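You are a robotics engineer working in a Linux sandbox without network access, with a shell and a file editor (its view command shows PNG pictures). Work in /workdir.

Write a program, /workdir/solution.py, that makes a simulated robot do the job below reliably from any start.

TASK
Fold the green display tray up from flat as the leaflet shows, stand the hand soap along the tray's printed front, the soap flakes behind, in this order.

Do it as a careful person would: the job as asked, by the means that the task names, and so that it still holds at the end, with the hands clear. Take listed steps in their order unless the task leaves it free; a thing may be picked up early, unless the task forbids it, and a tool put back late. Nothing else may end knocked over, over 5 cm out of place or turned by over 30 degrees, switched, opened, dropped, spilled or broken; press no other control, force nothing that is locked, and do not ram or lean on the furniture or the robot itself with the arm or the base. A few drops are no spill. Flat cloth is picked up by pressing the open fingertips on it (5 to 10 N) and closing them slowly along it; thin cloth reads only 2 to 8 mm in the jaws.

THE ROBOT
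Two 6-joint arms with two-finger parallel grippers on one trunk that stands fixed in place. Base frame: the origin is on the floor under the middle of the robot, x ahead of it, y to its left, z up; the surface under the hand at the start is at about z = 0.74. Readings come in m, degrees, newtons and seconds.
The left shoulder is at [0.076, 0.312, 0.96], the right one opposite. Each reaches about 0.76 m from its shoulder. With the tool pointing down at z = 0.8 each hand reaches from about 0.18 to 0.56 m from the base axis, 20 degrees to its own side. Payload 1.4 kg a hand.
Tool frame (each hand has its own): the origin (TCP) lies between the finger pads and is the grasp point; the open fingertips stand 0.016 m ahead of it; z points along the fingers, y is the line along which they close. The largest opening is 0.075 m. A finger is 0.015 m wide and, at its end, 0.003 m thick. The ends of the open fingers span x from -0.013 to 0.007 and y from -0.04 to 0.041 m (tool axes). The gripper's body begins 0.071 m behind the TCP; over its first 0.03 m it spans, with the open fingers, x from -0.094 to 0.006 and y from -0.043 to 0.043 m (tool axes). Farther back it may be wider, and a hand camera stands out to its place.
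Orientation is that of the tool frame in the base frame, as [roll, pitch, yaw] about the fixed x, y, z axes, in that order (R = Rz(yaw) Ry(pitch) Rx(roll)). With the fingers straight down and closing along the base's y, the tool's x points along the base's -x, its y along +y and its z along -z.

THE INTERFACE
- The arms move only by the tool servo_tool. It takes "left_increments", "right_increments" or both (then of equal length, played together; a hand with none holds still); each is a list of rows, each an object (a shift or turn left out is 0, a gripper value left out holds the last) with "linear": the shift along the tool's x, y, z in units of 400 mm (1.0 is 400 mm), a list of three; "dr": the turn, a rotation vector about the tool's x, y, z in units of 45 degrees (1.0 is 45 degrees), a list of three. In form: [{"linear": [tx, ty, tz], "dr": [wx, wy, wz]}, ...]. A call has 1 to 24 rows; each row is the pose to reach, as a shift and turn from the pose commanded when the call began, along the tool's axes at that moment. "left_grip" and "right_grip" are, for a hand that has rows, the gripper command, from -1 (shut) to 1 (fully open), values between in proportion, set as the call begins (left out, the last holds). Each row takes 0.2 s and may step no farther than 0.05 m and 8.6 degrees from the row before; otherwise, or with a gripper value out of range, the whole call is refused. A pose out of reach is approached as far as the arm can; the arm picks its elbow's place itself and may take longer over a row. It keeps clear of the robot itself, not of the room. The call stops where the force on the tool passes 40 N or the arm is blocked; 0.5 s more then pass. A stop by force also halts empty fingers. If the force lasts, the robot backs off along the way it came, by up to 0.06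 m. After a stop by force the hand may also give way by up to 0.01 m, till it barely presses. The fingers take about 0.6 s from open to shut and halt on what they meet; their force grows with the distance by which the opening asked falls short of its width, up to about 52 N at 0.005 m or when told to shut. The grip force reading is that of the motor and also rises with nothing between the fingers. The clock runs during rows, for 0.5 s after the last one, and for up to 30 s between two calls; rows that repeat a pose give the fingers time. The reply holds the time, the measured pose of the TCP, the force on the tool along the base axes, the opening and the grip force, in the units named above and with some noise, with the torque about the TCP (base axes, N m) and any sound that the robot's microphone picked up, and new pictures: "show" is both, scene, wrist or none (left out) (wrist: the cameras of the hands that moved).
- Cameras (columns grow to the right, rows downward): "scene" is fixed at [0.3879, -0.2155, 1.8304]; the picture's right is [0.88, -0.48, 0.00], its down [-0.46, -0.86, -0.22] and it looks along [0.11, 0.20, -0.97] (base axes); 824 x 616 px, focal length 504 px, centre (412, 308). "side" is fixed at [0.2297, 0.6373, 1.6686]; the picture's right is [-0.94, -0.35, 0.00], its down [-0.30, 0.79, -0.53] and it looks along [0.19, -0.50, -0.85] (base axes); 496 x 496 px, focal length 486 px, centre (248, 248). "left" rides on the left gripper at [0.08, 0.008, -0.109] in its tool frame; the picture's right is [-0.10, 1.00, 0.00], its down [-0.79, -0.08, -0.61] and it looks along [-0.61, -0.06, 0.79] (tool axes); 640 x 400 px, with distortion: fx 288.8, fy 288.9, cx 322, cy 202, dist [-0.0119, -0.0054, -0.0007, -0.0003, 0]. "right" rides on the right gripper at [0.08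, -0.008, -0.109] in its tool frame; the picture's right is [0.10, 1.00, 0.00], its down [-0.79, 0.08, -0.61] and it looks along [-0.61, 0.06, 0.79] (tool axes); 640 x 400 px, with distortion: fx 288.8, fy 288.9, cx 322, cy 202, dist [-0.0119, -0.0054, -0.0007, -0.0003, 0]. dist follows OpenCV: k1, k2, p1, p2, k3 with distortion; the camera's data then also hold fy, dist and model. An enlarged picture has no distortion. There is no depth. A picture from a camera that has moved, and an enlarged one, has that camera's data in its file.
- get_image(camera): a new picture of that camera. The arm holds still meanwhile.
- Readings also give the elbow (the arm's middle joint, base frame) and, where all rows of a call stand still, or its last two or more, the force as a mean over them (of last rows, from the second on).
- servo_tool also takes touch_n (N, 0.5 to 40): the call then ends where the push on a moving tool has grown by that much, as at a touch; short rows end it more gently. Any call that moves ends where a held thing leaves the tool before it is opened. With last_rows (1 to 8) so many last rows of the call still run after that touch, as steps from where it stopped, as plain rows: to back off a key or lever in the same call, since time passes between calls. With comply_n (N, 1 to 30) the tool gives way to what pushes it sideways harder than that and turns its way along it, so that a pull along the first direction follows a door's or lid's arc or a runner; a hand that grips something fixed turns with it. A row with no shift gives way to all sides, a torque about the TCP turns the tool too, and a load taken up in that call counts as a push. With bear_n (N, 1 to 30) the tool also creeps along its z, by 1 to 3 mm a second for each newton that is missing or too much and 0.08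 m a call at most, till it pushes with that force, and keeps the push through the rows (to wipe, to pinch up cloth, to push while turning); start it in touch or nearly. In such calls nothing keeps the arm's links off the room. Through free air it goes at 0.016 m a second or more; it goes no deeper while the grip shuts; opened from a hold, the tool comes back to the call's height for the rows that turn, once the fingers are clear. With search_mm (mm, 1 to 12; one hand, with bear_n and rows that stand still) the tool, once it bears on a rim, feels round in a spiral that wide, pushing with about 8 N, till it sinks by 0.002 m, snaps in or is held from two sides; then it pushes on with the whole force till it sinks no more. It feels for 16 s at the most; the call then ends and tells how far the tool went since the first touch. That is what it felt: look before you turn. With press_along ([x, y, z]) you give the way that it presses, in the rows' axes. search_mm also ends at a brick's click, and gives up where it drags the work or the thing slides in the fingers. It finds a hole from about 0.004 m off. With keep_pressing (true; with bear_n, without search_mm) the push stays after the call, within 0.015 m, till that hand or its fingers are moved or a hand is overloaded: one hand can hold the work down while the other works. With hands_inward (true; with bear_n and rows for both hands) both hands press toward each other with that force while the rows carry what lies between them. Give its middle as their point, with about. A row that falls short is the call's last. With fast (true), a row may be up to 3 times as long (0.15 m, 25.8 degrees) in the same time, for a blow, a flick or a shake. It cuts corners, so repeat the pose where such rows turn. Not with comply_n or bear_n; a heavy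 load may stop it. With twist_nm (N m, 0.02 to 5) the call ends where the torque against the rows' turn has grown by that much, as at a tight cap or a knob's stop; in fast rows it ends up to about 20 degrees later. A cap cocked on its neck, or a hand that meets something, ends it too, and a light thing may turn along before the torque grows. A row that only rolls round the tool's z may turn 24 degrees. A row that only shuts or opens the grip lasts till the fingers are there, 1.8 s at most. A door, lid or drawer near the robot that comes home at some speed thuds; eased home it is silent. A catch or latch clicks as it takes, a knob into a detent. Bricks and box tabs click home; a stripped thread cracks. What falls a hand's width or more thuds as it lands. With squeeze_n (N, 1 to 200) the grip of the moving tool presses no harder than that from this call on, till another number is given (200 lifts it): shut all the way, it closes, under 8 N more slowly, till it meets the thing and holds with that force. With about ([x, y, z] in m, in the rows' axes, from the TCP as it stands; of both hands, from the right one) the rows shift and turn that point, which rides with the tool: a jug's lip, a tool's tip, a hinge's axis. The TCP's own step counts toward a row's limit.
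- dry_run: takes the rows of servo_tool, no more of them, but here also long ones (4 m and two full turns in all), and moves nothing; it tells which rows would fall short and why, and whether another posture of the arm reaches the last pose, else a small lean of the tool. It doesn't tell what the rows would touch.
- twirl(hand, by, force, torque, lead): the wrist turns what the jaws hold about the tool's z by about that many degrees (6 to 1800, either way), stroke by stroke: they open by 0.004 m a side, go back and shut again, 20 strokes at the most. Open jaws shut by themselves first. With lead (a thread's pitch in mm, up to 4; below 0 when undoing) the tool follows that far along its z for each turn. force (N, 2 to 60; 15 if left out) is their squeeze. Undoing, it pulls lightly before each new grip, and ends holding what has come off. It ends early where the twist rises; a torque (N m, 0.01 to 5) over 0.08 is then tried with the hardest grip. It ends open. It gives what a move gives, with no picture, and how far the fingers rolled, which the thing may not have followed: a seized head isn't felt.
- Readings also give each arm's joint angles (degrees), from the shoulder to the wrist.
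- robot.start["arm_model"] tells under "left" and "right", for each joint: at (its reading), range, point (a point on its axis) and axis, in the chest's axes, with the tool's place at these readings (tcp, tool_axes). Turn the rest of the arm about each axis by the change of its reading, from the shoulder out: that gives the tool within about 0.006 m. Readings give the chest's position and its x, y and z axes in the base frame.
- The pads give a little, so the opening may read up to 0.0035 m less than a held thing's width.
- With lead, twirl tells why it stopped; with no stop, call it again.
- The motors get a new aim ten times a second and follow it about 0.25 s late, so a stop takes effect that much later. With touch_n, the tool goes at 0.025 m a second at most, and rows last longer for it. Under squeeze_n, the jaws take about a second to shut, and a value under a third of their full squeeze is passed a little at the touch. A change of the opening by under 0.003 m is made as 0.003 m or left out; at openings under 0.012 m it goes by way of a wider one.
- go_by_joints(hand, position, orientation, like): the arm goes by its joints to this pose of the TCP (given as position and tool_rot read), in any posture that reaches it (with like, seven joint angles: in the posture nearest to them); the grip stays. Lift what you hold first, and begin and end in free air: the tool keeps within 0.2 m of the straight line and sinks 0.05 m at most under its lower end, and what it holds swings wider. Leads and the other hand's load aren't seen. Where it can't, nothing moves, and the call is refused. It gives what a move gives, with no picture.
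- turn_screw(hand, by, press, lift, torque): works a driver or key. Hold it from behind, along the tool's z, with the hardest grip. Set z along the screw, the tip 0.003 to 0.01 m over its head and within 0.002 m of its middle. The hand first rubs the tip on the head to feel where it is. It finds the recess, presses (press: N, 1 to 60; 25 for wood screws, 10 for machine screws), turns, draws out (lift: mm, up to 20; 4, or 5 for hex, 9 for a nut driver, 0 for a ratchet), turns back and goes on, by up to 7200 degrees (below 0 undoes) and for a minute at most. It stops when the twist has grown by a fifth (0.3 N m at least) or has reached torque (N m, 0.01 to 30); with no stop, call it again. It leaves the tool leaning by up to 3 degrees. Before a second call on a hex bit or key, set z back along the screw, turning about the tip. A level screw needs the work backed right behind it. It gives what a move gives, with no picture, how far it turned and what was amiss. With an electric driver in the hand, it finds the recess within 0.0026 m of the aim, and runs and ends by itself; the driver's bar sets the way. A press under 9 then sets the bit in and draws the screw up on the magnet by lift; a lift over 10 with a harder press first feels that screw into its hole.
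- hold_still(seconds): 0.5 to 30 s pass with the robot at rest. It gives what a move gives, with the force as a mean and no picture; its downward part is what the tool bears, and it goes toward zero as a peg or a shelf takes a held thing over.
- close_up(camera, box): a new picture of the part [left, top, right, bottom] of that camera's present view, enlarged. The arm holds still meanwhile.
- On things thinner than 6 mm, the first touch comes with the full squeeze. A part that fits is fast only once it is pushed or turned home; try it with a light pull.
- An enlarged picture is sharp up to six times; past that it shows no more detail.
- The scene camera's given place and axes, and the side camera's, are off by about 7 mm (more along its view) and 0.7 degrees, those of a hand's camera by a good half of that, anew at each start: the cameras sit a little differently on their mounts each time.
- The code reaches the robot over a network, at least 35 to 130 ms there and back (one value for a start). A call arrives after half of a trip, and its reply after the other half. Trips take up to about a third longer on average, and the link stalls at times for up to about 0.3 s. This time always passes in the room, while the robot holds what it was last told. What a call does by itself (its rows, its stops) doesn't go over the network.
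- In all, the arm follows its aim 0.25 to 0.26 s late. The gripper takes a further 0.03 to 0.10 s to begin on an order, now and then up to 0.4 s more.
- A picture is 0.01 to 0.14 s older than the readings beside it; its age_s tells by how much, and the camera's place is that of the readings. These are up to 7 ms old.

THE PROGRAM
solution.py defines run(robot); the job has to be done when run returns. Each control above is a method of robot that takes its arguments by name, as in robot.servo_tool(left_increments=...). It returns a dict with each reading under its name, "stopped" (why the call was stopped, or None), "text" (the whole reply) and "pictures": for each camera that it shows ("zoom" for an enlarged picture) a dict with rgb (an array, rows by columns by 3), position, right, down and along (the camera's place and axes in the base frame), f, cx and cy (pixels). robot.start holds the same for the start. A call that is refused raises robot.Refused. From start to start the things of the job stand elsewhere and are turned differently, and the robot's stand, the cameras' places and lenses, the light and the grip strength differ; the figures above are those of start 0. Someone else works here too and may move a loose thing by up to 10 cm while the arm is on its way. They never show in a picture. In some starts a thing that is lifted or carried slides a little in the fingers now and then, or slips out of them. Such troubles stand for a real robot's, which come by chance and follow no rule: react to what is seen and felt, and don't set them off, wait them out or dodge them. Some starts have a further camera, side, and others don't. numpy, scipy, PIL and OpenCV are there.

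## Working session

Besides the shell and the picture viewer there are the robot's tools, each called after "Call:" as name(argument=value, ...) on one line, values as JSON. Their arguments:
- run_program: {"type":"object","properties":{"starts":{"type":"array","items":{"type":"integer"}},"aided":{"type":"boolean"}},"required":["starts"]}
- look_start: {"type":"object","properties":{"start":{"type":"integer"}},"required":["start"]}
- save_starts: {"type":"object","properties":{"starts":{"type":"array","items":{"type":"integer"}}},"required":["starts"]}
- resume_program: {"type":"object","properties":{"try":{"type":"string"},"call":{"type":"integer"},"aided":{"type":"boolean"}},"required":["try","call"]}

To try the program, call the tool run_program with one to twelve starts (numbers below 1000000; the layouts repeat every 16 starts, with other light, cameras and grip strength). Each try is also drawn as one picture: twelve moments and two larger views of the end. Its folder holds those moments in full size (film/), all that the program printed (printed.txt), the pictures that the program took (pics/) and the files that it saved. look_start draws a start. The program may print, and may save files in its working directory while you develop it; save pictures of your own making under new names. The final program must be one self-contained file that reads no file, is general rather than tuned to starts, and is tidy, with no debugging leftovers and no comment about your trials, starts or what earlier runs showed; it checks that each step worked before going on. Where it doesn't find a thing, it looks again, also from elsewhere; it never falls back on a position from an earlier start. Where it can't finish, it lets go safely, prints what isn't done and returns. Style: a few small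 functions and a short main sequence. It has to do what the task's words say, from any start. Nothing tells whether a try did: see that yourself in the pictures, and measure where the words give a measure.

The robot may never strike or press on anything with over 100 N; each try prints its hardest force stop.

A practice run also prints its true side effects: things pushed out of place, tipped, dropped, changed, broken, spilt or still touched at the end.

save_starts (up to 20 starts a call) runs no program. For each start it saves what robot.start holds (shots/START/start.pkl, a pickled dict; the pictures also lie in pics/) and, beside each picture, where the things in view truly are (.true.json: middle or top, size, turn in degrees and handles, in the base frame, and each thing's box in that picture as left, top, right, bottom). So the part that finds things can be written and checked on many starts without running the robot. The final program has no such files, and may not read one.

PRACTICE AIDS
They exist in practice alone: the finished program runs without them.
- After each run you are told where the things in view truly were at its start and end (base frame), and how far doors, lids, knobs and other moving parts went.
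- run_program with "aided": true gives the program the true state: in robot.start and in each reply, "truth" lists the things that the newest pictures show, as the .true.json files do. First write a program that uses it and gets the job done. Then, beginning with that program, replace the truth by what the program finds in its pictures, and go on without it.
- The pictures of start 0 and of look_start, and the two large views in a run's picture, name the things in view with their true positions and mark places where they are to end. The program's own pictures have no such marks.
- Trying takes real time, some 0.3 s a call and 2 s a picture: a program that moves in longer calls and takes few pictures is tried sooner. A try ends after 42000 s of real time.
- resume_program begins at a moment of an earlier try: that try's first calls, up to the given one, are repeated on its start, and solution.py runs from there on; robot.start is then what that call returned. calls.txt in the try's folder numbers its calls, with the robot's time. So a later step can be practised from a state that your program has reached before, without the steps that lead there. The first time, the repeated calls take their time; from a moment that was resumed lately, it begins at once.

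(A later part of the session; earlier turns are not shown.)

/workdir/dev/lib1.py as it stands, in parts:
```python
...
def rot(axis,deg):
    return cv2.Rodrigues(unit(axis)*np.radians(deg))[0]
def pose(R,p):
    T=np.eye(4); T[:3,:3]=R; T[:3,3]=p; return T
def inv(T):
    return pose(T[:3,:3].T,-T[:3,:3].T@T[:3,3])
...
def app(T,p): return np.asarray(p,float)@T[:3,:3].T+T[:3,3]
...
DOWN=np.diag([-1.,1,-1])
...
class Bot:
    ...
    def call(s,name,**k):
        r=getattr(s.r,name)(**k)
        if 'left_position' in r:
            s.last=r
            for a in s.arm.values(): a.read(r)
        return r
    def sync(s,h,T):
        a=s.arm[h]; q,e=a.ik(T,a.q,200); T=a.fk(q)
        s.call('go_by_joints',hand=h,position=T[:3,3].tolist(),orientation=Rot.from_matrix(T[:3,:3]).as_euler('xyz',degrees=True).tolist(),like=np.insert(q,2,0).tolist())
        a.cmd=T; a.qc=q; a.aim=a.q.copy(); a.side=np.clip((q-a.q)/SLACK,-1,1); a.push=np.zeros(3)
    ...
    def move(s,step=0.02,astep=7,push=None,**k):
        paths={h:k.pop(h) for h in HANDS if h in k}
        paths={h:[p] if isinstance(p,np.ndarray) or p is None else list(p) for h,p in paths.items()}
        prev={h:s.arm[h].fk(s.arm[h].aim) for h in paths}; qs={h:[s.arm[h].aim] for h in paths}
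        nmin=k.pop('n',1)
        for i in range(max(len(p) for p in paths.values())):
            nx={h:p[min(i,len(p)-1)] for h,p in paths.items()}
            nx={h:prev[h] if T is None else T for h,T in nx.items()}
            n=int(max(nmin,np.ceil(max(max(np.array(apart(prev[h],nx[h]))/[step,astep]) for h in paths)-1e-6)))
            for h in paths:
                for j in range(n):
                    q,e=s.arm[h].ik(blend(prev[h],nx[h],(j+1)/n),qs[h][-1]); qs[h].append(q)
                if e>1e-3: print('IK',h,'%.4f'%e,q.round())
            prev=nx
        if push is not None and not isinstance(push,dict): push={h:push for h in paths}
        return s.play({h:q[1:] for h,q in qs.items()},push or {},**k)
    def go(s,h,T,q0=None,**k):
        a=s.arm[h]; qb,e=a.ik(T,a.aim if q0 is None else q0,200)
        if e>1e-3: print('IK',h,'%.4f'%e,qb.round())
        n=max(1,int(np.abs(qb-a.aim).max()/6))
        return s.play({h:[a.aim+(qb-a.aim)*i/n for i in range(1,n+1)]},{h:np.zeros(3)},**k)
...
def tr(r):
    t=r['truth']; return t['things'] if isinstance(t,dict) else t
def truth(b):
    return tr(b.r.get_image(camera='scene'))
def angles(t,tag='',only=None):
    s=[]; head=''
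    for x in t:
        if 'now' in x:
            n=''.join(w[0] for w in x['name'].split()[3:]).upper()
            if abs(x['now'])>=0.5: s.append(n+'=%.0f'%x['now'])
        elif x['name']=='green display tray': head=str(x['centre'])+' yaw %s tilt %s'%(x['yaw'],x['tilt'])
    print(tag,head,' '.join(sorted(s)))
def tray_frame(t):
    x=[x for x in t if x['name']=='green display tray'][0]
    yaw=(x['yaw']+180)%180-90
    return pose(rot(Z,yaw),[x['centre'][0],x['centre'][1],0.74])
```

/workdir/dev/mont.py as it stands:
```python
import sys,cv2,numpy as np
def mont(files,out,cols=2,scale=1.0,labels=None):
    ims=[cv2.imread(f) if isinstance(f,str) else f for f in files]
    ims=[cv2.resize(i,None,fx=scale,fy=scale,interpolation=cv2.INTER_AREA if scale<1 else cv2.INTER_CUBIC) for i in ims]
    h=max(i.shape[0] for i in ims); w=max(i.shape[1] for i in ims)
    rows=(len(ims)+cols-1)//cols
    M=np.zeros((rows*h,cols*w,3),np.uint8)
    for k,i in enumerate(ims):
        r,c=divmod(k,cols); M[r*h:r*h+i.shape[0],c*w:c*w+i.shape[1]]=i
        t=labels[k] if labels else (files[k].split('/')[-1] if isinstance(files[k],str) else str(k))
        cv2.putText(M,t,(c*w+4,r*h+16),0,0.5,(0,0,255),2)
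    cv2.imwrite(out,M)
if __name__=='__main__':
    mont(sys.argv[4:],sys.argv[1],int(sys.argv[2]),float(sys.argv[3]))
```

Call:
run_program(starts=[4], aided=true)

```text
start 4: the program ran to its end; ended at 21 s after 21 calls; force stops 0; side effects: soap tray is still touched; picture: runs/015_start4/film.png
truly, at the start (base frame, m): green display tray middle [0.468, 0.003, 0.741], turned -97.0 degrees; hand soap box middle [0.301, 0.236, 0.78], turned 67.0 degrees; hand soap box middle [0.482, 0.288, 0.78], turned 35.0 degrees; hand soap box middle [0.284, 0.132, 0.78], turned 69.0 degrees; soap flakes box middle [0.365, -0.47, 0.802], turned -25.0 degrees; soap flakes box middle [0.481, -0.441, 0.802], turned -108.0 degrees; green display tray right front ear middle [0.365, -0.117, 0.741], turned to 0.0 degrees (shut 90.0, open 0.0); green display tray left front ear middle [0.399, 0.145, 0.741], turned to 0.0 degrees (shut 90.0, open 0.0); green display tray front wall middle [0.38, 0.014, 0.741], turned to 0.0 degrees (shut 90.0, open 0.0); green display tray right inner wall middle [0.443, -0.19, 0.741], turned to 0.0 degrees (shut 90.0, open 0.0); green display tray right wall top middle [0.446, -0.161, 0.741], turned to 0.0 degrees (shut 90.0, open 0.0); green display tray right outer wall middle [0.45, -0.131, 0.741], turned to 0.0 degrees (shut 90.0, open 0.0); green display tray left outer wall middle [0.485, 0.137, 0.741], turned to 0.0 degrees (shut 90.0, open 0.0); green display tray left wall top middle [0.489, 0.166, 0.741], turned to 0.0 degrees (shut 90.0, open 0.0); green display tray left inner wall middle [0.493, 0.195, 0.741], turned to 0.0 degrees (shut 90.0, open 0.0); green display tray right back ear middle [0.537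, -0.139, 0.741], turned to 0.0 degrees (shut 90.0, open 0.0)
truly, at the end (base frame, m): green display tray middle [0.468, 0.003, 0.741], turned -98.0 degrees; hand soap box middle [0.301, 0.236, 0.78], turned 67.0 degrees; hand soap box middle [0.482, 0.288, 0.78], turned 35.0 degrees; hand soap box middle [0.284, 0.132, 0.78], turned 69.0 degrees; soap flakes box middle [0.365, -0.47, 0.802], turned -25.0 degrees; soap flakes box middle [0.481, -0.441, 0.802], turned -108.0 degrees; green display tray right front ear middle [0.364, -0.117, 0.742], turned to 0.4 degrees (shut 90.0, open 0.0); green display tray left outer wall middle [0.485, 0.137, 0.742], turned to 0.0 degrees (shut 90.0, open 0.0); green display tray left wall top middle [0.489, 0.166, 0.742], turned to -0.0 degrees (shut 90.0, open 0.0); green display tray right outer wall middle [0.45, -0.131, 0.742], turned to 0.0 degrees (shut 90.0, open 0.0); green display tray left back ear middle [0.571, 0.122, 0.741], turned to 0.0 degrees (shut 90.0, open 0.0); green display tray right wall top middle [0.446, -0.161, 0.742], turned to -0.0 degrees (shut 90.0, open 0.0); green display tray left front ear middle [0.399, 0.145, 0.742], turned to 0.0 degrees (shut 90.0, open 0.0); green display tray back wall middle [0.555, -0.009, 0.741], turned to 0.0 degrees (shut 90.0, open 0.0); green display tray front wall middle [0.38, 0.014, 0.742], turned to 0.0 degrees (shut 90.0, open 0.0); green display tray right inner wall middle [0.442, -0.19, 0.742], turned to -0.0 degrees (shut 90.0, open 0.0)
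truly, parts that move: green display tray right front ear turns from 90 (shut) to 0 (open) degrees: 0 at the start, 0 to 4.4 on the way, 0.4 at the end; green display tray left front ear turns from 90 (shut) to 0 (open) degrees: 0 at the start, 0 to 0 on the way, 0 at the end; green display tray front wall turns from 90 (shut) to 0 (open) degrees: 0 at the start, 0 to 0 on the way, 0 at the end; green display tray right inner wall turns from 90 (shut) to 0 (open) degrees: 0 at the start, 0 to 0 on the way, -0 at the end; green display tray right wall top turns from 90 (shut) to 0 (open) degrees: 0 at the start, 0 to 0 on the way, -0 at the end; green display tray right outer wall turns from 90 (shut) to 0 (open) degrees: 0 at the start, 0 to 0 on the way, 0 at the end; green display tray left outer wall turns from 90 (shut) to 0 (open) degrees: 0 at the start, 0 to 0 on the way, 0 at the end; green display tray left wall top turns from 90 (shut) to 0 (open) degrees: 0 at the start, 0 to 0 on the way, -0 at the end
 l p [0.4752 0.0618 0.7647] err [-0.1 -0.8  6.7] dq [ 0.1 -0.8 -0.   0.7 -0.3 -0.3] F [-1.4 -0.7  5.5]
18 l p [0.474  0.0638 0.7576] err [-1.3  1.2 -0.4] dq [ 0.1 -0.   0.1  0.4  0.2 -0.4] F [ 0.2  1.3 23.5]
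down tip [ -89.6 -177.6   -1.8] [-1.9 -2.5  9.1] L [0.4741 0.0638 0.7576] [-0.8  1.4 24.3]
in0 tip [ -89.  -176.4   -1.4] [-6.8 -8.2 10. ] L [0.4741 0.0638 0.7575] [ 0.5  0.6 23.5]
in tip [ -86.2 -161.4   -1.3] [-3.3 -6.5  5.8] L [0.474  0.0639 0.7575] [ 0.1  0.9 23.5]
 [0.468, 0.003, 0.741] yaw -97.0 tilt 0 
0 tip [ -86.  -161.1   -1.1] [-4.8 -7.1  3. ] L [0.474  0.0639 0.7575] [ 0.1  2.  24. ]
 [0.468, 0.003, 0.741] yaw -97.0 tilt 0 
0.002 tip [ -85.7 -160.9   -0.1] [-1.2 -5.5 -3.9] L [0.474  0.0639 0.7575] [ 0.4  1.  24.4]
 [0.468, 0.003, 0.741] yaw -97.0 tilt 0 RFE=1
0.004 tip [ -86.  -160.8    0.9] [-0.9 -5.6 -3.7] L [0.474  0.0639 0.7576] [ 0.1  0.1 23.9]
 [0.468, 0.003, 0.741] yaw -97.0 tilt 0 RFE=2
0.006 tip [ -86.  -160.7    3.6] [-0.8 -6.3 -4.7] L [0.474  0.0639 0.7575] [-0.3  0.9 24.3]
 [0.468, 0.003, 0.741] yaw -98.0 tilt 0 RFE=4
0.009 tip [ -87.9 -143.2   14.1] [ 0.  -0.8 -3.4] L [0.4739 0.0639 0.7576] [ 0.2  1.2 23.3]
 [0.468, 0.003, 0.741] yaw -98.0 tilt 0 
/workdir/runs/015_start4 True
```

```bash
cd /workdir/runs/015_start4; python3 ../../dev/mont.py ../../v/a.png 3 0.8 p?.png
```

```text
(no output)
```

View /workdir/v/a.png

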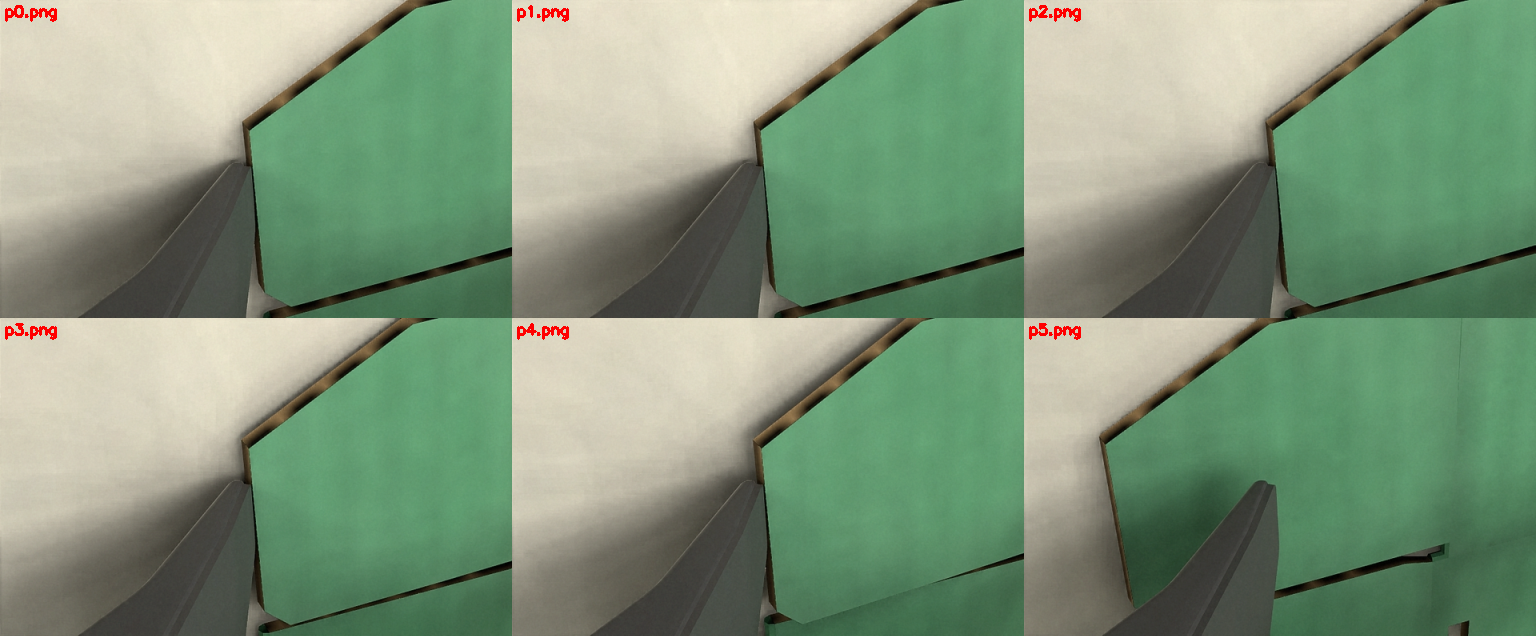

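```bash
cd /workdir; cat > dev/e2.py <<'E'
def run(robot):
    b=Bot(robot)
    t=tr(robot.start)
    F=tray_frame(t)
    W=lambda R,p: F@pose(R,p)
    RL=rot(X,-30)@rot(Y,-10)@DOWN
    b.sync('right',pose(DOWN,[0.35,-0.25,0.95]))
    b.sync('left',W(RL,[0.02,0.085,0.2]))
    b.move(left=W(RL,[0.02,0.085,0.04]),left_grip=-1)
    b.move(left=W(RL,[0.02,0.085,0.018]),step=0.005)
    b.move(left=None,push=-17*Z,n=2,hold=3)
    h='right'; a=b.R
    def lift(hinge,d,L,tilt,sgn,f,series):
        hinge=np.array(hinge); ax=np.cross(Z,-d)
        y=-d*sgn; R0=rot(ax,-tilt)@np.c_[np.cross(y,-Z),y,-Z]
        tip=np.array([0,-0.038*sgn,0.016])
        at=lambda p,R=R0: W(R,np.array(p)-R@tip)
        arc=lambda th,r: hinge+r*(d*np.cos(np.radians(th))+Z*np.sin(np.radians(th)))
        def show(tag):
            p=app(inv(F)@a.T,tip)-hinge; print(tag,'tip out %.1f z %.1f'%(p@d*1000,p[2]*1000),a.F.round(1),end=' ')
        b.go(h,at(arc(0,L+0.01)+0.07*Z))
        b.move(right=at(arc(0,L+0.01)+0.01*Z))
        b.move(right=at(arc(0,L+0.01)),step=0.004,push=-3*Z); show('down')
        b.move(right=at(arc(0,L)),n=3,push=-2*Z-f*d); show('in')
        r=b.move(right=[at(arc(th,L)) for th in (5,10,15,20)],push=-f*d*0.8,show='both'); show('up'); angles(tr(r))
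        if not any(x.get('now',0)>10 for x in tr(r) if x['name'].endswith('ear' if L>0.055 else 'wall')):
            b.move(right=at(arc(0,L+0.03)+0.05*Z),push=0*Z); return
        r=b.move(right=[at(arc(th,L)) for th in (25,30,35,40)],push=0*Z,show='both'); show('up'); angles(tr(r))
        r=b.move(right=at(arc(10,L+0.015)),show='scene'); angles(tr(r),'   released')
        for th in series:
            r=b.move(right=[at(arc(10,L))]+[at(arc(x,L-0.013)) for x in np.arange(20,th+1,10)],show='both'); show(th); angles(tr(r))
            r=b.move(right=[at(arc(x,L-0.013)) for x in np.arange(th,29,-20)]+[at(arc(15,L+0.015))],show='scene'); angles(tr(r),'   released')
        b.move(right=at(arc(0,L+0.03)+0.08*Z),push=0*Z)
    lift([-0.0615,-0.04,0],-X,0.052,10,-1,7,(60,90,110,130))
    lift([0.083,-0.105,0],-Y,0.0565,10,1,6,(60,90,110,130,150))
E
cat dev/lib1.py dev/e2.py > solution.py
```

```text
(no output)
```

Call:
run_program(starts=[4], aided=true)

```text
start 4: the program ran to its end; ended at 59 s after 29 calls; force stops 0; side effects: soap tray is still touched; picture: runs/016_start4/film.png
truly, at the start (base frame, m): green display tray middle [0.468, 0.003, 0.741], turned -97.0 degrees; hand soap box middle [0.301, 0.236, 0.78], turned 67.0 degrees; hand soap box middle [0.482, 0.288, 0.78], turned 35.0 degrees; hand soap box middle [0.284, 0.132, 0.78], turned 69.0 degrees; soap flakes box middle [0.365, -0.47, 0.802], turned -25.0 degrees; soap flakes box middle [0.481, -0.441, 0.802], turned -108.0 degrees; green display tray right front ear middle [0.365, -0.117, 0.741], turned to 0.0 degrees (shut 90.0, open 0.0); green display tray left front ear middle [0.399, 0.145, 0.741], turned to 0.0 degrees (shut 90.0, open 0.0); green display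 tray front wall middle [0.38, 0.014, 0.741], turned to 0.0 degrees (shut 90.0, open 0.0); green display tray right inner wall middle [0.443, -0.19, 0.741], turned to 0.0 degrees (shut 90.0, open 0.0); green display tray right wall top middle [0.446, -0.161, 0.741], turned to 0.0 degrees (shut 90.0, open 0.0); green display tray right outer wall middle [0.45, -0.131, 0.741], turned to 0.0 degrees (shut 90.0, open 0.0); green display tray left outer wall middle [0.485, 0.137, 0.741], turned to 0.0 degrees (shut 90.0, open 0.0); green display tray left wall top middle [0.489, 0.166, 0.741], turned to 0.0 degrees (shut 90.0, open 0.0); green display tray left inner wall middle [0.493, 0.195, 0.741], turned to 0.0 degrees (shut 90.0, open 0.0); green display tray right back ear middle [0.537, -0.139, 0.741], turned to 0.0 degrees (shut 90.0, open 0.0)
truly, at the end (base frame, m): green display tray middle [0.471, 0.001, 0.741], turned -96.0 degrees; hand soap box middle [0.301, 0.236, 0.78], turned 67.0 degrees; hand soap box middle [0.482, 0.288, 0.78], turned 35.0 degrees; hand soap box middle [0.284, 0.132, 0.78], turned 69.0 degrees; soap flakes box middle [0.365, -0.47, 0.802], turned -25.0 degrees; soap flakes box middle [0.481, -0.441, 0.802], turned -108.0 degrees; green display tray left outer wall middle [0.485, 0.135, 0.742], turned to 0.0 degrees (shut 90.0, open 0.0); green display tray left wall top middle [0.488, 0.165, 0.742], turned to -0.0 degrees (shut 90.0, open 0.0); green display tray left back ear middle [0.571, 0.123, 0.742], turned to 0.0 degrees (shut 90.0, open 0.0); green display tray right back ear middle [0.543, -0.14, 0.744], turned to 4.4 degrees (shut 90.0, open 0.0); green display tray left inner wall middle [0.491, 0.194, 0.742], turned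 to -0.0 degrees (shut 90.0, open 0.0); green display tray back wall middle [0.558, -0.008, 0.742], turned to 0.0 degrees (shut 90.0, open 0.0); green display tray left front ear middle [0.398, 0.141, 0.742], turned to 0.0 degrees (shut 90.0, open 0.0); green display tray right wall top middle [0.453, -0.163, 0.742], turned to -0.3 degrees (shut 90.0, open 0.0); green display tray right outer wall middle [0.457, -0.133, 0.742], turned to 0.0 degrees (shut 90.0, open 0.0); green display tray right inner wall middle [0.45, -0.192, 0.742], turned to 0.5 degrees (shut 90.0, open 0.0)
truly, parts that move: green display tray right front ear turns from 90 (shut) to 0 (open) degrees: 0 at the start, 0 to 0 on the way, 0 at the end; green display tray left front ear turns from 90 (shut) to 0 (open) degrees: 0 at the start, 0 to 0 on the way, 0 at the end; green display tray front wall turns from 90 (shut) to 0 (open) degrees: 0 at the start, 0 to 1.2 on the way, 1.2 at the end; green display tray right inner wall turns from 90 (shut) to 0 (open) degrees: 0 at the start, 0 to 0.5 on the way, 0.5 at the end; green display tray right wall top turns from 90 (shut) to 0 (open) degrees: 0 at the start, -0.3 to 0 on the way, -0.3 at the end; green display tray right outer wall turns from 90 (shut) to 0 (open) degrees: 0 at the start, 0 to 0.1 on the way, 0 at the end; green display tray left outer wall turns from 90 (shut) to 0 (open) degrees: 0 at the start, 0 to 0 on the way, 0 at the end; green display tray left wall top turns from 90 (shut) to 0 (open) degrees: 0 at the start, 0 to 0 on the way, -0 at the end
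49 [17. 80. 18. 77. 81. 25.]
IK right 0.0085 [18. 77. 23. 75. 81. 25.]
IK right 0.0120 [19. 77. 23. 75. 81. 26.]
IK right 0.0146 [19. 76. 23. 75. 81. 27.]
IK right 0.0172 [20. 76. 23. 75. 81. 28.]
IK right 0.0196 [21. 77. 23. 74. 81. 28.]
IK right 0.0219 [21. 77. 23. 74. 81. 29.]
110 tip out -3.1 z 35.4 [-1.4 -2.2  1.5]  [0.471, 0.001, 0.741] yaw -96.0 tilt 0 FW=1 RBE=4
IK right 0.0219 [21. 77. 23. 74. 81. 29.]
IK right 0.0172 [20. 76. 23. 75. 81. 28.]
IK right 0.0120 [19. 77. 23. 75. 81. 26.]
IK right 0.0049 [17. 80. 18. 77. 81. 25.]
IK right 0.0011 [16. 83. 14. 79. 81. 24.]
   released [0.471, 0.001, 0.741] yaw -96.0 tilt 0 RBE=4
IK right 0.0011 [16. 83. 14. 79. 81. 24.]
IK right 0.0027 [17. 82. 14. 79. 81. 24.]
IK right 0.0049 [17. 80. 18. 77. 81. 25.]
IK right 0.0085 [18. 77. 23. 75. 81. 25.]
IK right 0.0120 [19. 77. 23. 75. 81. 26.]
IK right 0.0146 [19. 76. 23. 75. 81. 27.]
IK right 0.0172 [20. 76. 23. 75. 81. 28.]
IK right 0.0196 [21. 77. 23. 74. 81. 28.]
IK right 0.0219 [21. 77. 23. 74. 81. 29.]
IK right 0.0240 [22. 77. 23. 73. 81. 30.]
IK right 0.0257 [22. 78. 23. 73. 81. 30.]
130 tip out -15.9 z 31.6 [ 0.  -1.3  2.8]  [0.471, 0.001, 0.741] yaw -96.0 tilt 0 FW=1 RBE=4
IK right 0.0257 [22. 78. 23. 73. 81. 30.]
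IK right 0.0219 [21. 77. 23. 74. 81. 29.]
IK right 0.0172 [20. 76. 23. 75. 81. 28.]
IK right 0.0120 [19. 77. 23. 75. 81. 26.]
IK right 0.0049 [17. 80. 18. 77. 81. 25.]
IK right 0.0011 [16. 83. 14. 79. 81. 24.]
   released [0.471, 0.001, 0.741] yaw -96.0 tilt 0 RBE=4
IK right 0.0011 [16. 83. 14. 79. 81. 24.]
IK right 0.0027 [17. 82. 14. 79. 81. 24.]
IK right 0.0049 [17. 80. 18. 77. 81. 25.]
IK right 0.0085 [18. 77. 23. 75. 81. 25.]
IK right 0.0120 [19. 77. 23. 75. 81. 26.]
IK right 0.0146 [19. 76. 23. 75. 81. 27.]
IK right 0.0172 [20. 76. 23. 75. 81. 28.]
IK right 0.0196 [21. 77. 23. 74. 81. 28.]
IK right 0.0219 [21. 77. 23. 74. 81. 29.]
IK right 0.0240 [22. 77. 23. 73. 81. 30.]
IK right 0.0257 [22. 78. 23. 73. 81. 30.]
IK right 0.0271 [23. 78. 23. 72. 81. 31.]
IK right 0.0282 [23. 79. 23. 71. 81. 31.]
150 tip out -24.3 z 21.1 [ 0.8 -0.9  1.5]  [0.471, 0.001, 0.741] yaw -96.0 tilt 0 FW=1 RBE=4
IK right 0.0282 [23. 79. 23. 71. 81. 31.]
IK right 0.0257 [22. 78. 23. 73. 81. 30.]
IK right 0.0219 [21. 77. 23. 74. 81. 29.]
IK right 0.0172 [20. 76. 23. 75. 81. 28.]
IK right 0.0120 [19. 77. 23. 75. 81. 26.]
IK right 0.0049 [17. 80. 18. 77. 81. 25.]
IK right 0.0011 [16. 83. 14. 79. 81. 24.]
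   released [0.471, 0.001, 0.741] yaw -96.0 tilt 0 RBE=4 RIW=0
```

```bash
cd /workdir; grep -v '^IK' runs/016_start4/printed.txt | head -14; sed -i "s/if e>1e-3: print('IK',h,'%.4f'%e,q.round())/worst=max(worst,e)/; s/nmin=k.pop('n',1)/nmin=k.pop('n',1); worst=0/; s/        if push is not None and not isinstance/        if worst>2e-3: print('IK!%.3f'%worst,end=' ')\n        if push is not None and not isinstance/" dev/lib1.py
```

```text
down tip out 63.9 z 2.3 [-1.7 -1.9  8.1] in tip out 43.6 z 2.6 [-8.9 -3.9  3.6] up tip out 16.0 z 25.1 [-0.3  0.2 -3.1]  [0.471, 0.001, 0.741] yaw -96.0 tilt 0 FW=1
down tip out 70.9 z -0.0 [-9.5 -3.   6. ] in tip out 54.3 z 0.6 [-11.5  -8.8   3.8] up tip out 52.7 z 13.3 [-6.5 -7.2 -0.7]  [0.471, 0.001, 0.741] yaw -96.0 tilt 0 RBE=12
up tip out 42.8 z 24.2 [ 3.7  1.  -1.8]  [0.471, 0.001, 0.741] yaw -96.0 tilt 0 RBE=4
   released [0.471, 0.001, 0.741] yaw -96.0 tilt 0 RBE=4
60 tip out 23.5 z 39.1 [ 5.8  1.5 -0.7]  [0.471, 0.001, 0.741] yaw -96.0 tilt 0 RBE=4
   released [0.471, 0.001, 0.741] yaw -96.0 tilt 0 RBE=4
90 tip out 10.1 z 34.3 [ 0.3 -1.2 -2.4]  [0.471, 0.001, 0.741] yaw -96.0 tilt 0 RBE=4
   released [0.471, 0.001, 0.741] yaw -96.0 tilt 0 RBE=4
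110 tip out -3.1 z 35.4 [-1.4 -2.2  1.5]  [0.471, 0.001, 0.741] yaw -96.0 tilt 0 FW=1 RBE=4
   released [0.471, 0.001, 0.741] yaw -96.0 tilt 0 RBE=4
130 tip out -15.9 z 31.6 [ 0.  -1.3  2.8]  [0.471, 0.001, 0.741] yaw -96.0 tilt 0 FW=1 RBE=4
   released [0.471, 0.001, 0.741] yaw -96.0 tilt 0 RBE=4
150 tip out -24.3 z 21.1 [ 0.8 -0.9  1.5]  [0.471, 0.001, 0.741] yaw -96.0 tilt 0 FW=1 RBE=4
   released [0.471, 0.001, 0.741] yaw -96.0 tilt 0 RBE=4 RIW=0
```

```bash
cd /workdir; cat > dev/e2.py <<'E'
def run(robot):
    b=Bot(robot)
    t=tr(robot.start)
    F=tray_frame(t)
    W=lambda R,p: F@pose(R,p)
    RL=rot(X,-30)@rot(Y,-10)@DOWN
    b.sync('right',pose(DOWN,[0.35,-0.25,0.95]))
    b.sync('left',W(RL,[0.02,0.06,0.2]))
    b.move(left=W(RL,[0.02,0.06,0.04]),left_grip=-1)
    b.move(left=W(RL,[0.02,0.06,0.018]),step=0.005)
    b.move(left=None,push=-17*Z-4*X,n=2,hold=3)
    h='right'; a=b.R
    def pic(n):
        r=robot.close_up(camera='right',box=[335,115,465,205]); cv2.imwrite(n+'.png',cv2.convertScaleAbs(r['pictures']['zoom']['rgb'][:,:,::-1],alpha=1.8)); print([(x['name'][19:],x['now']) for x in tr(r) if x.get('now')])
    def lift(hinge,d,L,tilt,sgn,f):
        hinge=np.array(hinge); ax=np.cross(Z,-d)
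        y=-d*sgn; R0=rot(ax,-tilt)@np.c_[np.cross(y,-Z),y,-Z]
        tip=np.array([0,-0.038*sgn,0.016])
        at=lambda p,R=R0: W(R,np.array(p)-R@tip)
        arc=lambda th,r: hinge+r*(d*np.cos(np.radians(th))+Z*np.sin(np.radians(th)))
        def show(tag):
            p=app(inv(F)@a.T,tip)-hinge; print(tag,'tip out %.1f z %.1f'%(p@d*1000,p[2]*1000),a.F.round(1),end=' ')
        b.go(h,at(arc(0,L+0.01)+0.07*Z))
        b.move(right=at(arc(0,L+0.01)+0.01*Z))
        b.move(right=at(arc(0,L+0.01)),step=0.004,push=-3*Z); show('down')
        b.move(right=at(arc(0,L-0.003)),n=3,push=-3*Z-4*d); show('in');pic('p0')
        b.move(right=None,n=3,push=-3*Z-f*d); show('in'); pic('p1')
        for i,(z,fz) in enumerate(((0,0),(0.002,1),(0.004,2),(0.006,2),(0.008,2),(0.012,2),(0.016,2))):
            b.move(right=at(arc(0,L-0.003)+z*Z),n=2,push=fz*Z-f*d); show(z); pic('p%d'%(i+2))
    lift([-0.0615,-0.02,0],-X,0.052,14,-1,12)
E
cat dev/lib1.py dev/e2.py > solution.py
```

```text
(no output)
```

Call:
run_program(starts=[4], aided=true)

```text
start 4: the program ran to its end; ended at 27 s after 26 calls; force stops 0; side effects: soap tray is still touched; picture: runs/017_start4/film.png
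truly, at the start (base frame, m): green display tray middle [0.468, 0.003, 0.741], turned -97.0 degrees; hand soap box middle [0.301, 0.236, 0.78], turned 67.0 degrees; hand soap box middle [0.482, 0.288, 0.78], turned 35.0 degrees; hand soap box middle [0.284, 0.132, 0.78], turned 69.0 degrees; soap flakes box middle [0.365, -0.47, 0.802], turned -25.0 degrees; soap flakes box middle [0.481, -0.441, 0.802], turned -108.0 degrees; green display tray right front ear middle [0.365, -0.117, 0.741], turned to 0.0 degrees (shut 90.0, open 0.0); green display tray left front ear middle [0.399, 0.145, 0.741], turned to 0.0 degrees (shut 90.0, open 0.0); green display tray front wall middle [0.38, 0.014, 0.741], turned to 0.0 degrees (shut 90.0, open 0.0); green display tray right inner wall middle [0.443, -0.19, 0.741], turned to 0.0 degrees (shut 90.0, open 0.0); green display tray right wall top middle [0.446, -0.161, 0.741], turned to 0.0 degrees (shut 90.0, open 0.0); green display tray right outer wall middle [0.45, -0.131, 0.741], turned to 0.0 degrees (shut 90.0, open 0.0); green display tray left outer wall middle [0.485, 0.137, 0.741], turned to 0.0 degrees (shut 90.0, open 0.0); green display tray left wall top middle [0.489, 0.166, 0.741], turned to 0.0 degrees (shut 90.0, open 0.0); green display tray left inner wall middle [0.493, 0.195, 0.741], turned to 0.0 degrees (shut 90.0, open 0.0); green display tray right back ear middle [0.537, -0.139, 0.741], turned to 0.0 degrees (shut 90.0, open 0.0)
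truly, at the end (base frame, m): green display tray middle [0.482, -0.002, 0.742], turned -91.0 degrees; hand soap box middle [0.301, 0.236, 0.78], turned 67.0 degrees; hand soap box middle [0.482, 0.288, 0.78], turned 35.0 degrees; hand soap box middle [0.284, 0.132, 0.78], turned 69.0 degrees; soap flakes box middle [0.365, -0.47, 0.802], turned -25.0 degrees; soap flakes box middle [0.481, -0.441, 0.802], turned -108.0 degrees; green display tray left outer wall middle [0.485, 0.133, 0.742], turned to 0.0 degrees (shut 90.0, open 0.0); green display tray left back ear middle [0.572, 0.128, 0.742], turned to 0.0 degrees (shut 90.0, open 0.0); green display tray back wall middle [0.57, -0.004, 0.742], turned to 0.0 degrees (shut 90.0, open 0.0); green display tray front wall middle [0.394, 0.0, 0.741], turned to -0.0 degrees (shut 90.0, open 0.0); green display tray left wall top middle [0.486, 0.163, 0.742], turned to 0.0 degrees (shut 90.0, open 0.0); green display tray left front ear middle [0.398, 0.132, 0.742], turned to 0.0 degrees (shut 90.0, open 0.0); green display tray left inner wall middle [0.486, 0.192, 0.742], turned to 0.0 degrees (shut 90.0, open 0.0); green display tray right outer wall middle [0.479, -0.137, 0.742], turned to 0.0 degrees (shut 90.0, open 0.0); green display tray right front ear middle [0.393, -0.132, 0.742], turned to 0.0 degrees (shut 90.0, open 0.0); green display tray right wall top middle [0.479, -0.167, 0.742], turned to -0.0 degrees (shut 90.0, open 0.0)
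truly, parts that move: green display tray right front ear turns from 90 (shut) to 0 (open) degrees: 0 at the start, 0 to 0 on the way, 0 at the end; green display tray left front ear turns from 90 (shut) to 0 (open) degrees: 0 at the start, 0 to 0 on the way, 0 at the end; green display tray front wall turns from 90 (shut) to 0 (open) degrees: 0 at the start, 0 to 0.1 on the way, -0 at the end; green display tray right inner wall turns from 90 (shut) to 0 (open) degrees: 0 at the start, 0 to 0 on the way, 0 at the end; green display tray right wall top turns from 90 (shut) to 0 (open) degrees: 0 at the start, 0 to 0 on the way, -0 at the end; green display tray right outer wall turns from 90 (shut) to 0 (open) degrees: 0 at the start, 0 to 0 on the way, 0 at the end; green display tray left outer wall turns from 90 (shut) to 0 (open) degrees: 0 at the start, 0 to 0 on the way, 0 at the end; green display tray left wall top turns from 90 (shut) to 0 (open) degrees: 0 at the start, 0 to 0 on the way, 0 at the end
down tip out 64.2 z 2.8 [-0.3  1.8  9.2] in tip out 56.5 z 2.8 [-10.   -4.6   7.8] []
in tip out 44.3 z 2.8 [-12.4  -2.6   4.2] []
0 tip out 43.4 z 3.1 [-13.5  -2.5   2. ] []
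0.002 tip out 42.5 z 3.8 [-9.8  0.4 -3.9] [('front wall', 0.1)]
STOP stopped in row 3 (right hand): the arm was blocked (hand on something  []
0.004 tip out 45.6 z 3.9 [-2.1 -1.6  0.3] [('front wall', 0.1)]
0.006 tip out -23.9 z 32.5 [-1.5 -0.8 -3.6] []
0.008 tip out -26.2 z 34.4 [ 0.2  1.7 -3. ] []
0.012 tip out -29.9 z 41.1 [ 0.1  0.5 -3.7] []
0.016 tip out -31.4 z 46.8 [ 0.8  1.7 -3.7] []
```

```bash
cd /workdir/runs/017_start4; python3 ../../dev/mont.py ../../v/a.png 3 0.55 p?.png
```

```text
(no output)
```

View /workdir/v/a.png

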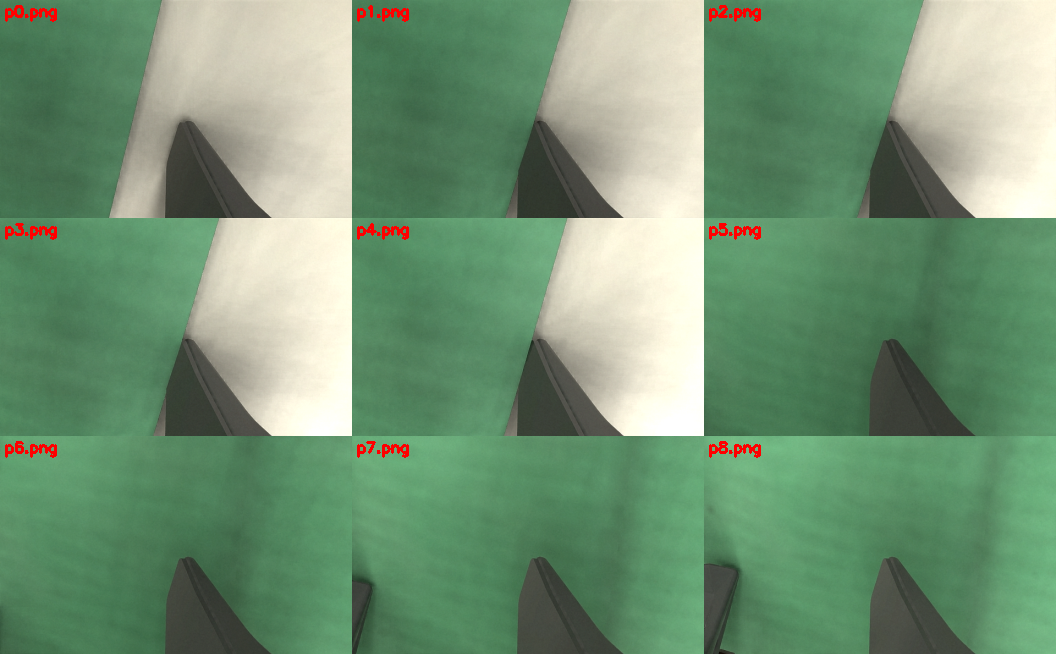

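```bash
cd /workdir; cat > dev/e2.py <<'E'
def run(robot):
    b=Bot(robot)
    t=tr(robot.start)
    F=tray_frame(t)
    W=lambda R,p: F@pose(R,p)
    RL=rot(X,-30)@rot(Y,-10)@DOWN
    b.sync('right',pose(DOWN,[0.35,-0.25,0.95]))
    b.sync('left',W(RL,[0.0,0.07,0.2]))
    b.move(left=W(RL,[0.0,0.07,0.04]),left_grip=-1)
    b.move(left=W(RL,[0.0,0.07,0.018]),step=0.005)
    b.move(left=None,push=-15*Z,n=2,hold=3)
    h='right'; a=b.R
    def lift(hinge,d,L,tilt,sgn,f,series):
        hinge=np.array(hinge); ax=np.cross(Z,-d)
        y=-d*sgn; R0=rot(ax,-tilt)@np.c_[np.cross(y,-Z),y,-Z]
        tip=np.array([0,-0.038*sgn,0.016])
        at=lambda p,R=R0: W(R,np.array(p)-R@tip)
        rad=lambda th: d*np.cos(np.radians(th))+Z*np.sin(np.radians(th))
        arc=lambda th,r: hinge+r*rad(th)
        def show(tag):
            p=app(inv(F)@a.T,tip)-hinge; print(tag,'out %.1f z %.1f'%(p@d*1000,p[2]*1000),a.F.round(1),end=' ')
        b.go(h,at(arc(0,L+0.01)+0.07*Z))
        b.move(right=at(arc(0,L+0.01)+0.01*Z))
        b.move(right=at(arc(0,L+0.01)),step=0.004,push=-3*Z); show('down')
        b.move(right=at(arc(0,L)),n=3,push=-2*Z-f*d); show('in')
        for t0 in (0,15,30):
            r=b.move(right=[at(arc(t0+th,L)) for th in (5,10,15)],push=-f*rad(t0+15),show='both'); show('up'); angles(tr(r))
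        R1=rot(ax,-40)@np.c_[np.cross(y,-Z),y,-Z]
        r=b.move(right=at(arc(40,L+0.015)),push=0*Z,show='scene'); angles(tr(r),'   released')
        b.move(right=at(arc(3,L+0.015),R1))
        r=b.move(right=at(arc(0,L+0.015),R1),push=-1*Z,show='scene'); angles(tr(r),'   released')
        b.move(right=at(arc(0,L-0.015),R1),push=-1*Z-2*d,step=0.01)
        for th in series:
            r=b.move(right=[at(arc(x,L-0.015),R1) for x in np.arange(20,th+1,10)],push=0*Z,show='both'); show(th); angles(tr(r))
            r=b.move(right=[at(arc(x,L-0.015),R1) for x in np.arange(th,19,-20)]+[at(arc(8,L-0.012),R1)],show='scene'); angles(tr(r),'   released')
        b.call('hold_still',seconds=20); angles(truth(b),'later')
    lift([-0.080,-0.105,0],-Y,0.0565,12,1,6,(50,70,90,110,130,150))
E
cat dev/lib1.py dev/e2.py > solution.py
```

```text
(no output)
```

Call:
run_program(starts=[4], aided=true)

```text
start 4: the program ran to its end; ended at 70 s after 30 calls; force stops 0; side effects: soap tray is still touched; picture: runs/018_start4/film.png
truly, at the start (base frame, m): green display tray middle [0.468, 0.003, 0.741], turned -97.0 degrees; hand soap box middle [0.301, 0.236, 0.78], turned 67.0 degrees; hand soap box middle [0.482, 0.288, 0.78], turned 35.0 degrees; hand soap box middle [0.284, 0.132, 0.78], turned 69.0 degrees; soap flakes box middle [0.365, -0.47, 0.802], turned -25.0 degrees; soap flakes box middle [0.481, -0.441, 0.802], turned -108.0 degrees; green display tray right front ear middle [0.365, -0.117, 0.741], turned to 0.0 degrees (shut 90.0, open 0.0); green display tray left front ear middle [0.399, 0.145, 0.741], turned to 0.0 degrees (shut 90.0, open 0.0); green display tray front wall middle [0.38, 0.014, 0.741], turned to 0.0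 degrees (shut 90.0, open 0.0); green display tray right inner wall middle [0.443, -0.19, 0.741], turned to 0.0 degrees (shut 90.0, open 0.0); green display tray right wall top middle [0.446, -0.161, 0.741], turned to 0.0 degrees (shut 90.0, open 0.0); green display tray right outer wall middle [0.45, -0.131, 0.741], turned to 0.0 degrees (shut 90.0, open 0.0); green display tray left outer wall middle [0.485, 0.137, 0.741], turned to 0.0 degrees (shut 90.0, open 0.0); green display tray left wall top middle [0.489, 0.166, 0.741], turned to 0.0 degrees (shut 90.0, open 0.0); green display tray left inner wall middle [0.493, 0.195, 0.741], turned to 0.0 degrees (shut 90.0, open 0.0); green display tray right back ear middle [0.537, -0.139, 0.741], turned to 0.0 degrees (shut 90.0, open 0.0)
truly, at the end (base frame, m): green display tray middle [0.467, 0.002, 0.741], turned -98.0 degrees; hand soap box middle [0.301, 0.236, 0.78], turned 67.0 degrees; hand soap box middle [0.482, 0.288, 0.78], turned 35.0 degrees; hand soap box middle [0.284, 0.132, 0.78], turned 69.0 degrees; soap flakes box middle [0.365, -0.47, 0.802], turned -25.0 degrees; soap flakes box middle [0.481, -0.441, 0.802], turned -108.0 degrees; green display tray right front ear middle [0.365, -0.096, 0.768], turned to 76.1 degrees (shut 90.0, open 0.0); green display tray left outer wall middle [0.486, 0.136, 0.742], turned to 0.0 degrees (shut 90.0, open 0.0); green display tray left wall top middle [0.49, 0.165, 0.742], turned to -0.0 degrees (shut 90.0, open 0.0); green display tray right outer wall middle [0.448, -0.131, 0.741], turned to -0.0 degrees (shut 90.0, open 0.0); green display tray right wall top middle [0.443, -0.161, 0.741], turned to 0.0 degrees (shut 90.0, open 0.0); green display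 tray left back ear middle [0.572, 0.121, 0.742], turned to 0.0 degrees (shut 90.0, open 0.0); green display tray left front ear middle [0.4, 0.145, 0.742], turned to 0.0 degrees (shut 90.0, open 0.0); green display tray right inner wall middle [0.439, -0.19, 0.742], turned to -0.0 degrees (shut 90.0, open 0.0); green display tray back wall middle [0.554, -0.01, 0.742], turned to 0.0 degrees (shut 90.0, open 0.0); green display tray front wall middle [0.38, 0.015, 0.741], turned to 0.0 degrees (shut 90.0, open 0.0)
truly, parts that move: green display tray right front ear turns from 90 (shut) to 0 (open) degrees: 0 at the start, 0 to 147.8 on the way, 76.1 at the end; green display tray left front ear turns from 90 (shut) to 0 (open) degrees: 0 at the start, 0 to 0 on the way, 0 at the end; green display tray front wall turns from 90 (shut) to 0 (open) degrees: 0 at the start, 0 to 0 on the way, 0 at the end; green display tray right inner wall turns from 90 (shut) to 0 (open) degrees: 0 at the start, 0 to 0 on the way, -0 at the end; green display tray right wall top turns from 90 (shut) to 0 (open) degrees: 0 at the start, 0 to 0 on the way, 0 at the end; green display tray right outer wall turns from 90 (shut) to 0 (open) degrees: 0 at the start, 0 to 0 on the way, -0 at the end; green display tray left outer wall turns from 90 (shut) to 0 (open) degrees: 0 at the start, 0 to 0 on the way, 0 at the end; green display tray left wall top turns from 90 (shut) to 0 (open) degrees: 0 at the start, 0 to 0 on the way, -0 at the end
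down out 66.9 z -0.3 [ 2.2 -0.3  8.1] in out 57.7 z 0.1 [-3.8 -8.4  3.8] up out 55.9 z 8.8 [ 0.4 -6.9 -4.2]  [0.467, 0.002, 0.741] yaw -98.0 tilt 0 RFE=8
up out 53.2 z 20.2 [-0.8 -6.2 -2.9]  [0.467, 0.002, 0.741] yaw -98.0 tilt 0 RFE=20
up out 49.5 z 29.3 [ 0.3 -5.9 -2.8]  [0.467, 0.002, 0.741] yaw -98.0 tilt 0 RFE=30
   released [0.467, 0.002, 0.741] yaw -98.0 tilt 0 RFE=9
   released [0.467, 0.002, 0.741] yaw -98.0 tilt 0 RFE=9
50 out 30.9 z 27.7 [-1.2 -1.5 -5.4]  [0.467, 0.002, 0.741] yaw -98.0 tilt 0 RFE=46
   released [0.467, 0.002, 0.741] yaw -98.0 tilt 0 RFE=20
70 out 20.4 z 33.9 [-0.1 -2.9 -4.1]  [0.467, 0.002, 0.741] yaw -98.0 tilt 0 RFE=61
   released [0.467, 0.002, 0.741] yaw -98.0 tilt 0 RFE=29
90 out 5.1 z 37.4 [-4.9 -3.9  0.9]  [0.467, 0.002, 0.741] yaw -98.0 tilt 0 RFE=83
   released [0.467, 0.002, 0.741] yaw -98.0 tilt 0 RFE=41
110 out -9.5 z 37.3 [-5.7 -3.6  2. ]  [0.467, 0.002, 0.741] yaw -98.0 tilt 0 RFE=104
   released [0.467, 0.002, 0.741] yaw -98.0 tilt 0 RFE=52
130 out -22.4 z 30.3 [-6.4 -4.   2.5]  [0.467, 0.002, 0.741] yaw -98.0 tilt 0 RFE=126
   released [0.467, 0.002, 0.741] yaw -98.0 tilt 0 RFE=64
150 out -34.1 z 20.3 [-5.2 -4.1  3.3]  [0.467, 0.002, 0.741] yaw -98.0 tilt 0 RFE=148
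   released [0.467, 0.002, 0.741] yaw -98.0 tilt 0 RFE=76
later [0.467, 0.002, 0.741] yaw -98.0 tilt 0 RFE=76
```

```bash
cd /workdir; cat > dev/e2.py <<'E'
def run(robot):
    b=Bot(robot)
    t=tr(robot.start)
    F=tray_frame(t)
    W=lambda R,p: F@pose(R,p)
    RL=rot(X,-35)@rot(Y,-10)@DOWN
    b.sync('right',pose(DOWN,[0.35,-0.25,0.95]))
    b.sync('left',W(RL,[0.02,0.03,0.2]))
    b.move(left=W(RL,[0.02,0.03,0.04]),left_grip=-1)
    b.move(left=W(RL,[0.02,0.03,0.018]),step=0.005)
    b.move(left=None,push=-17*Z-3*X,n=2,hold=3)
    h='right'; a=b.R
    def lift(hinge,d,L,tilt,sgn,f,pitch):
        F=tray_frame(truth(b)); W=lambda R,p: F@pose(R,p)
        hinge=np.array(hinge); ax=np.cross(Z,-d)
        y=-d*sgn; R0=rot(ax,-tilt)@np.c_[np.cross(y,-Z),y,-Z]@rot(Y,pitch)
        tip=np.array([0,-0.038*sgn,0.016])
        at=lambda p,R=R0: W(R,np.array(p)-R@tip)
        rad=lambda th: d*np.cos(np.radians(th))+Z*np.sin(np.radians(th))
        arc=lambda th,r: hinge+r*rad(th)
        def show(tag):
            p=app(inv(F)@a.T,tip)-hinge; print(tag,'out %.1f z %.1f'%(p@d*1000,p[2]*1000),end=' ')
        print('tilt',tilt,'f',f,'pitch',pitch,end=': ')
        b.go(h,at(arc(0,L+0.006)+0.05*Z))
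        b.move(right=at(arc(0,L+0.006)+0.01*Z))
        b.move(right=at(arc(0,L+0.006)),step=0.004,push=-3*Z); show('down')
        b.move(right=at(arc(0,L-0.004)),n=3,push=-2*Z-f*d); show('in')
        ok=False
        for z in (0.005,0.010,0.016):
            r=b.move(right=at(arc(0,L-0.004)+z*Z),n=2,push=-f*d,show='both'); show('up'); w=[x['now'] for x in tr(r) if x['name'].endswith('front wall')]; print(w,end=' ')
        print()
        b.move(right=at(arc(0,L+0.02)+0.04*Z),push=0*Z)
        return w and w[0]>6
    for tilt,f,pitch in ((28,6,0),(20,6,0),(14,6,0),(7,6,0),(14,6,-8),(14,6,8)):
        lift([-0.0615,-0.04,0],-X,0.052,tilt,-1,f,pitch)
E
cat dev/lib1.py dev/e2.py > solution.py
```

```text
(no output)
```

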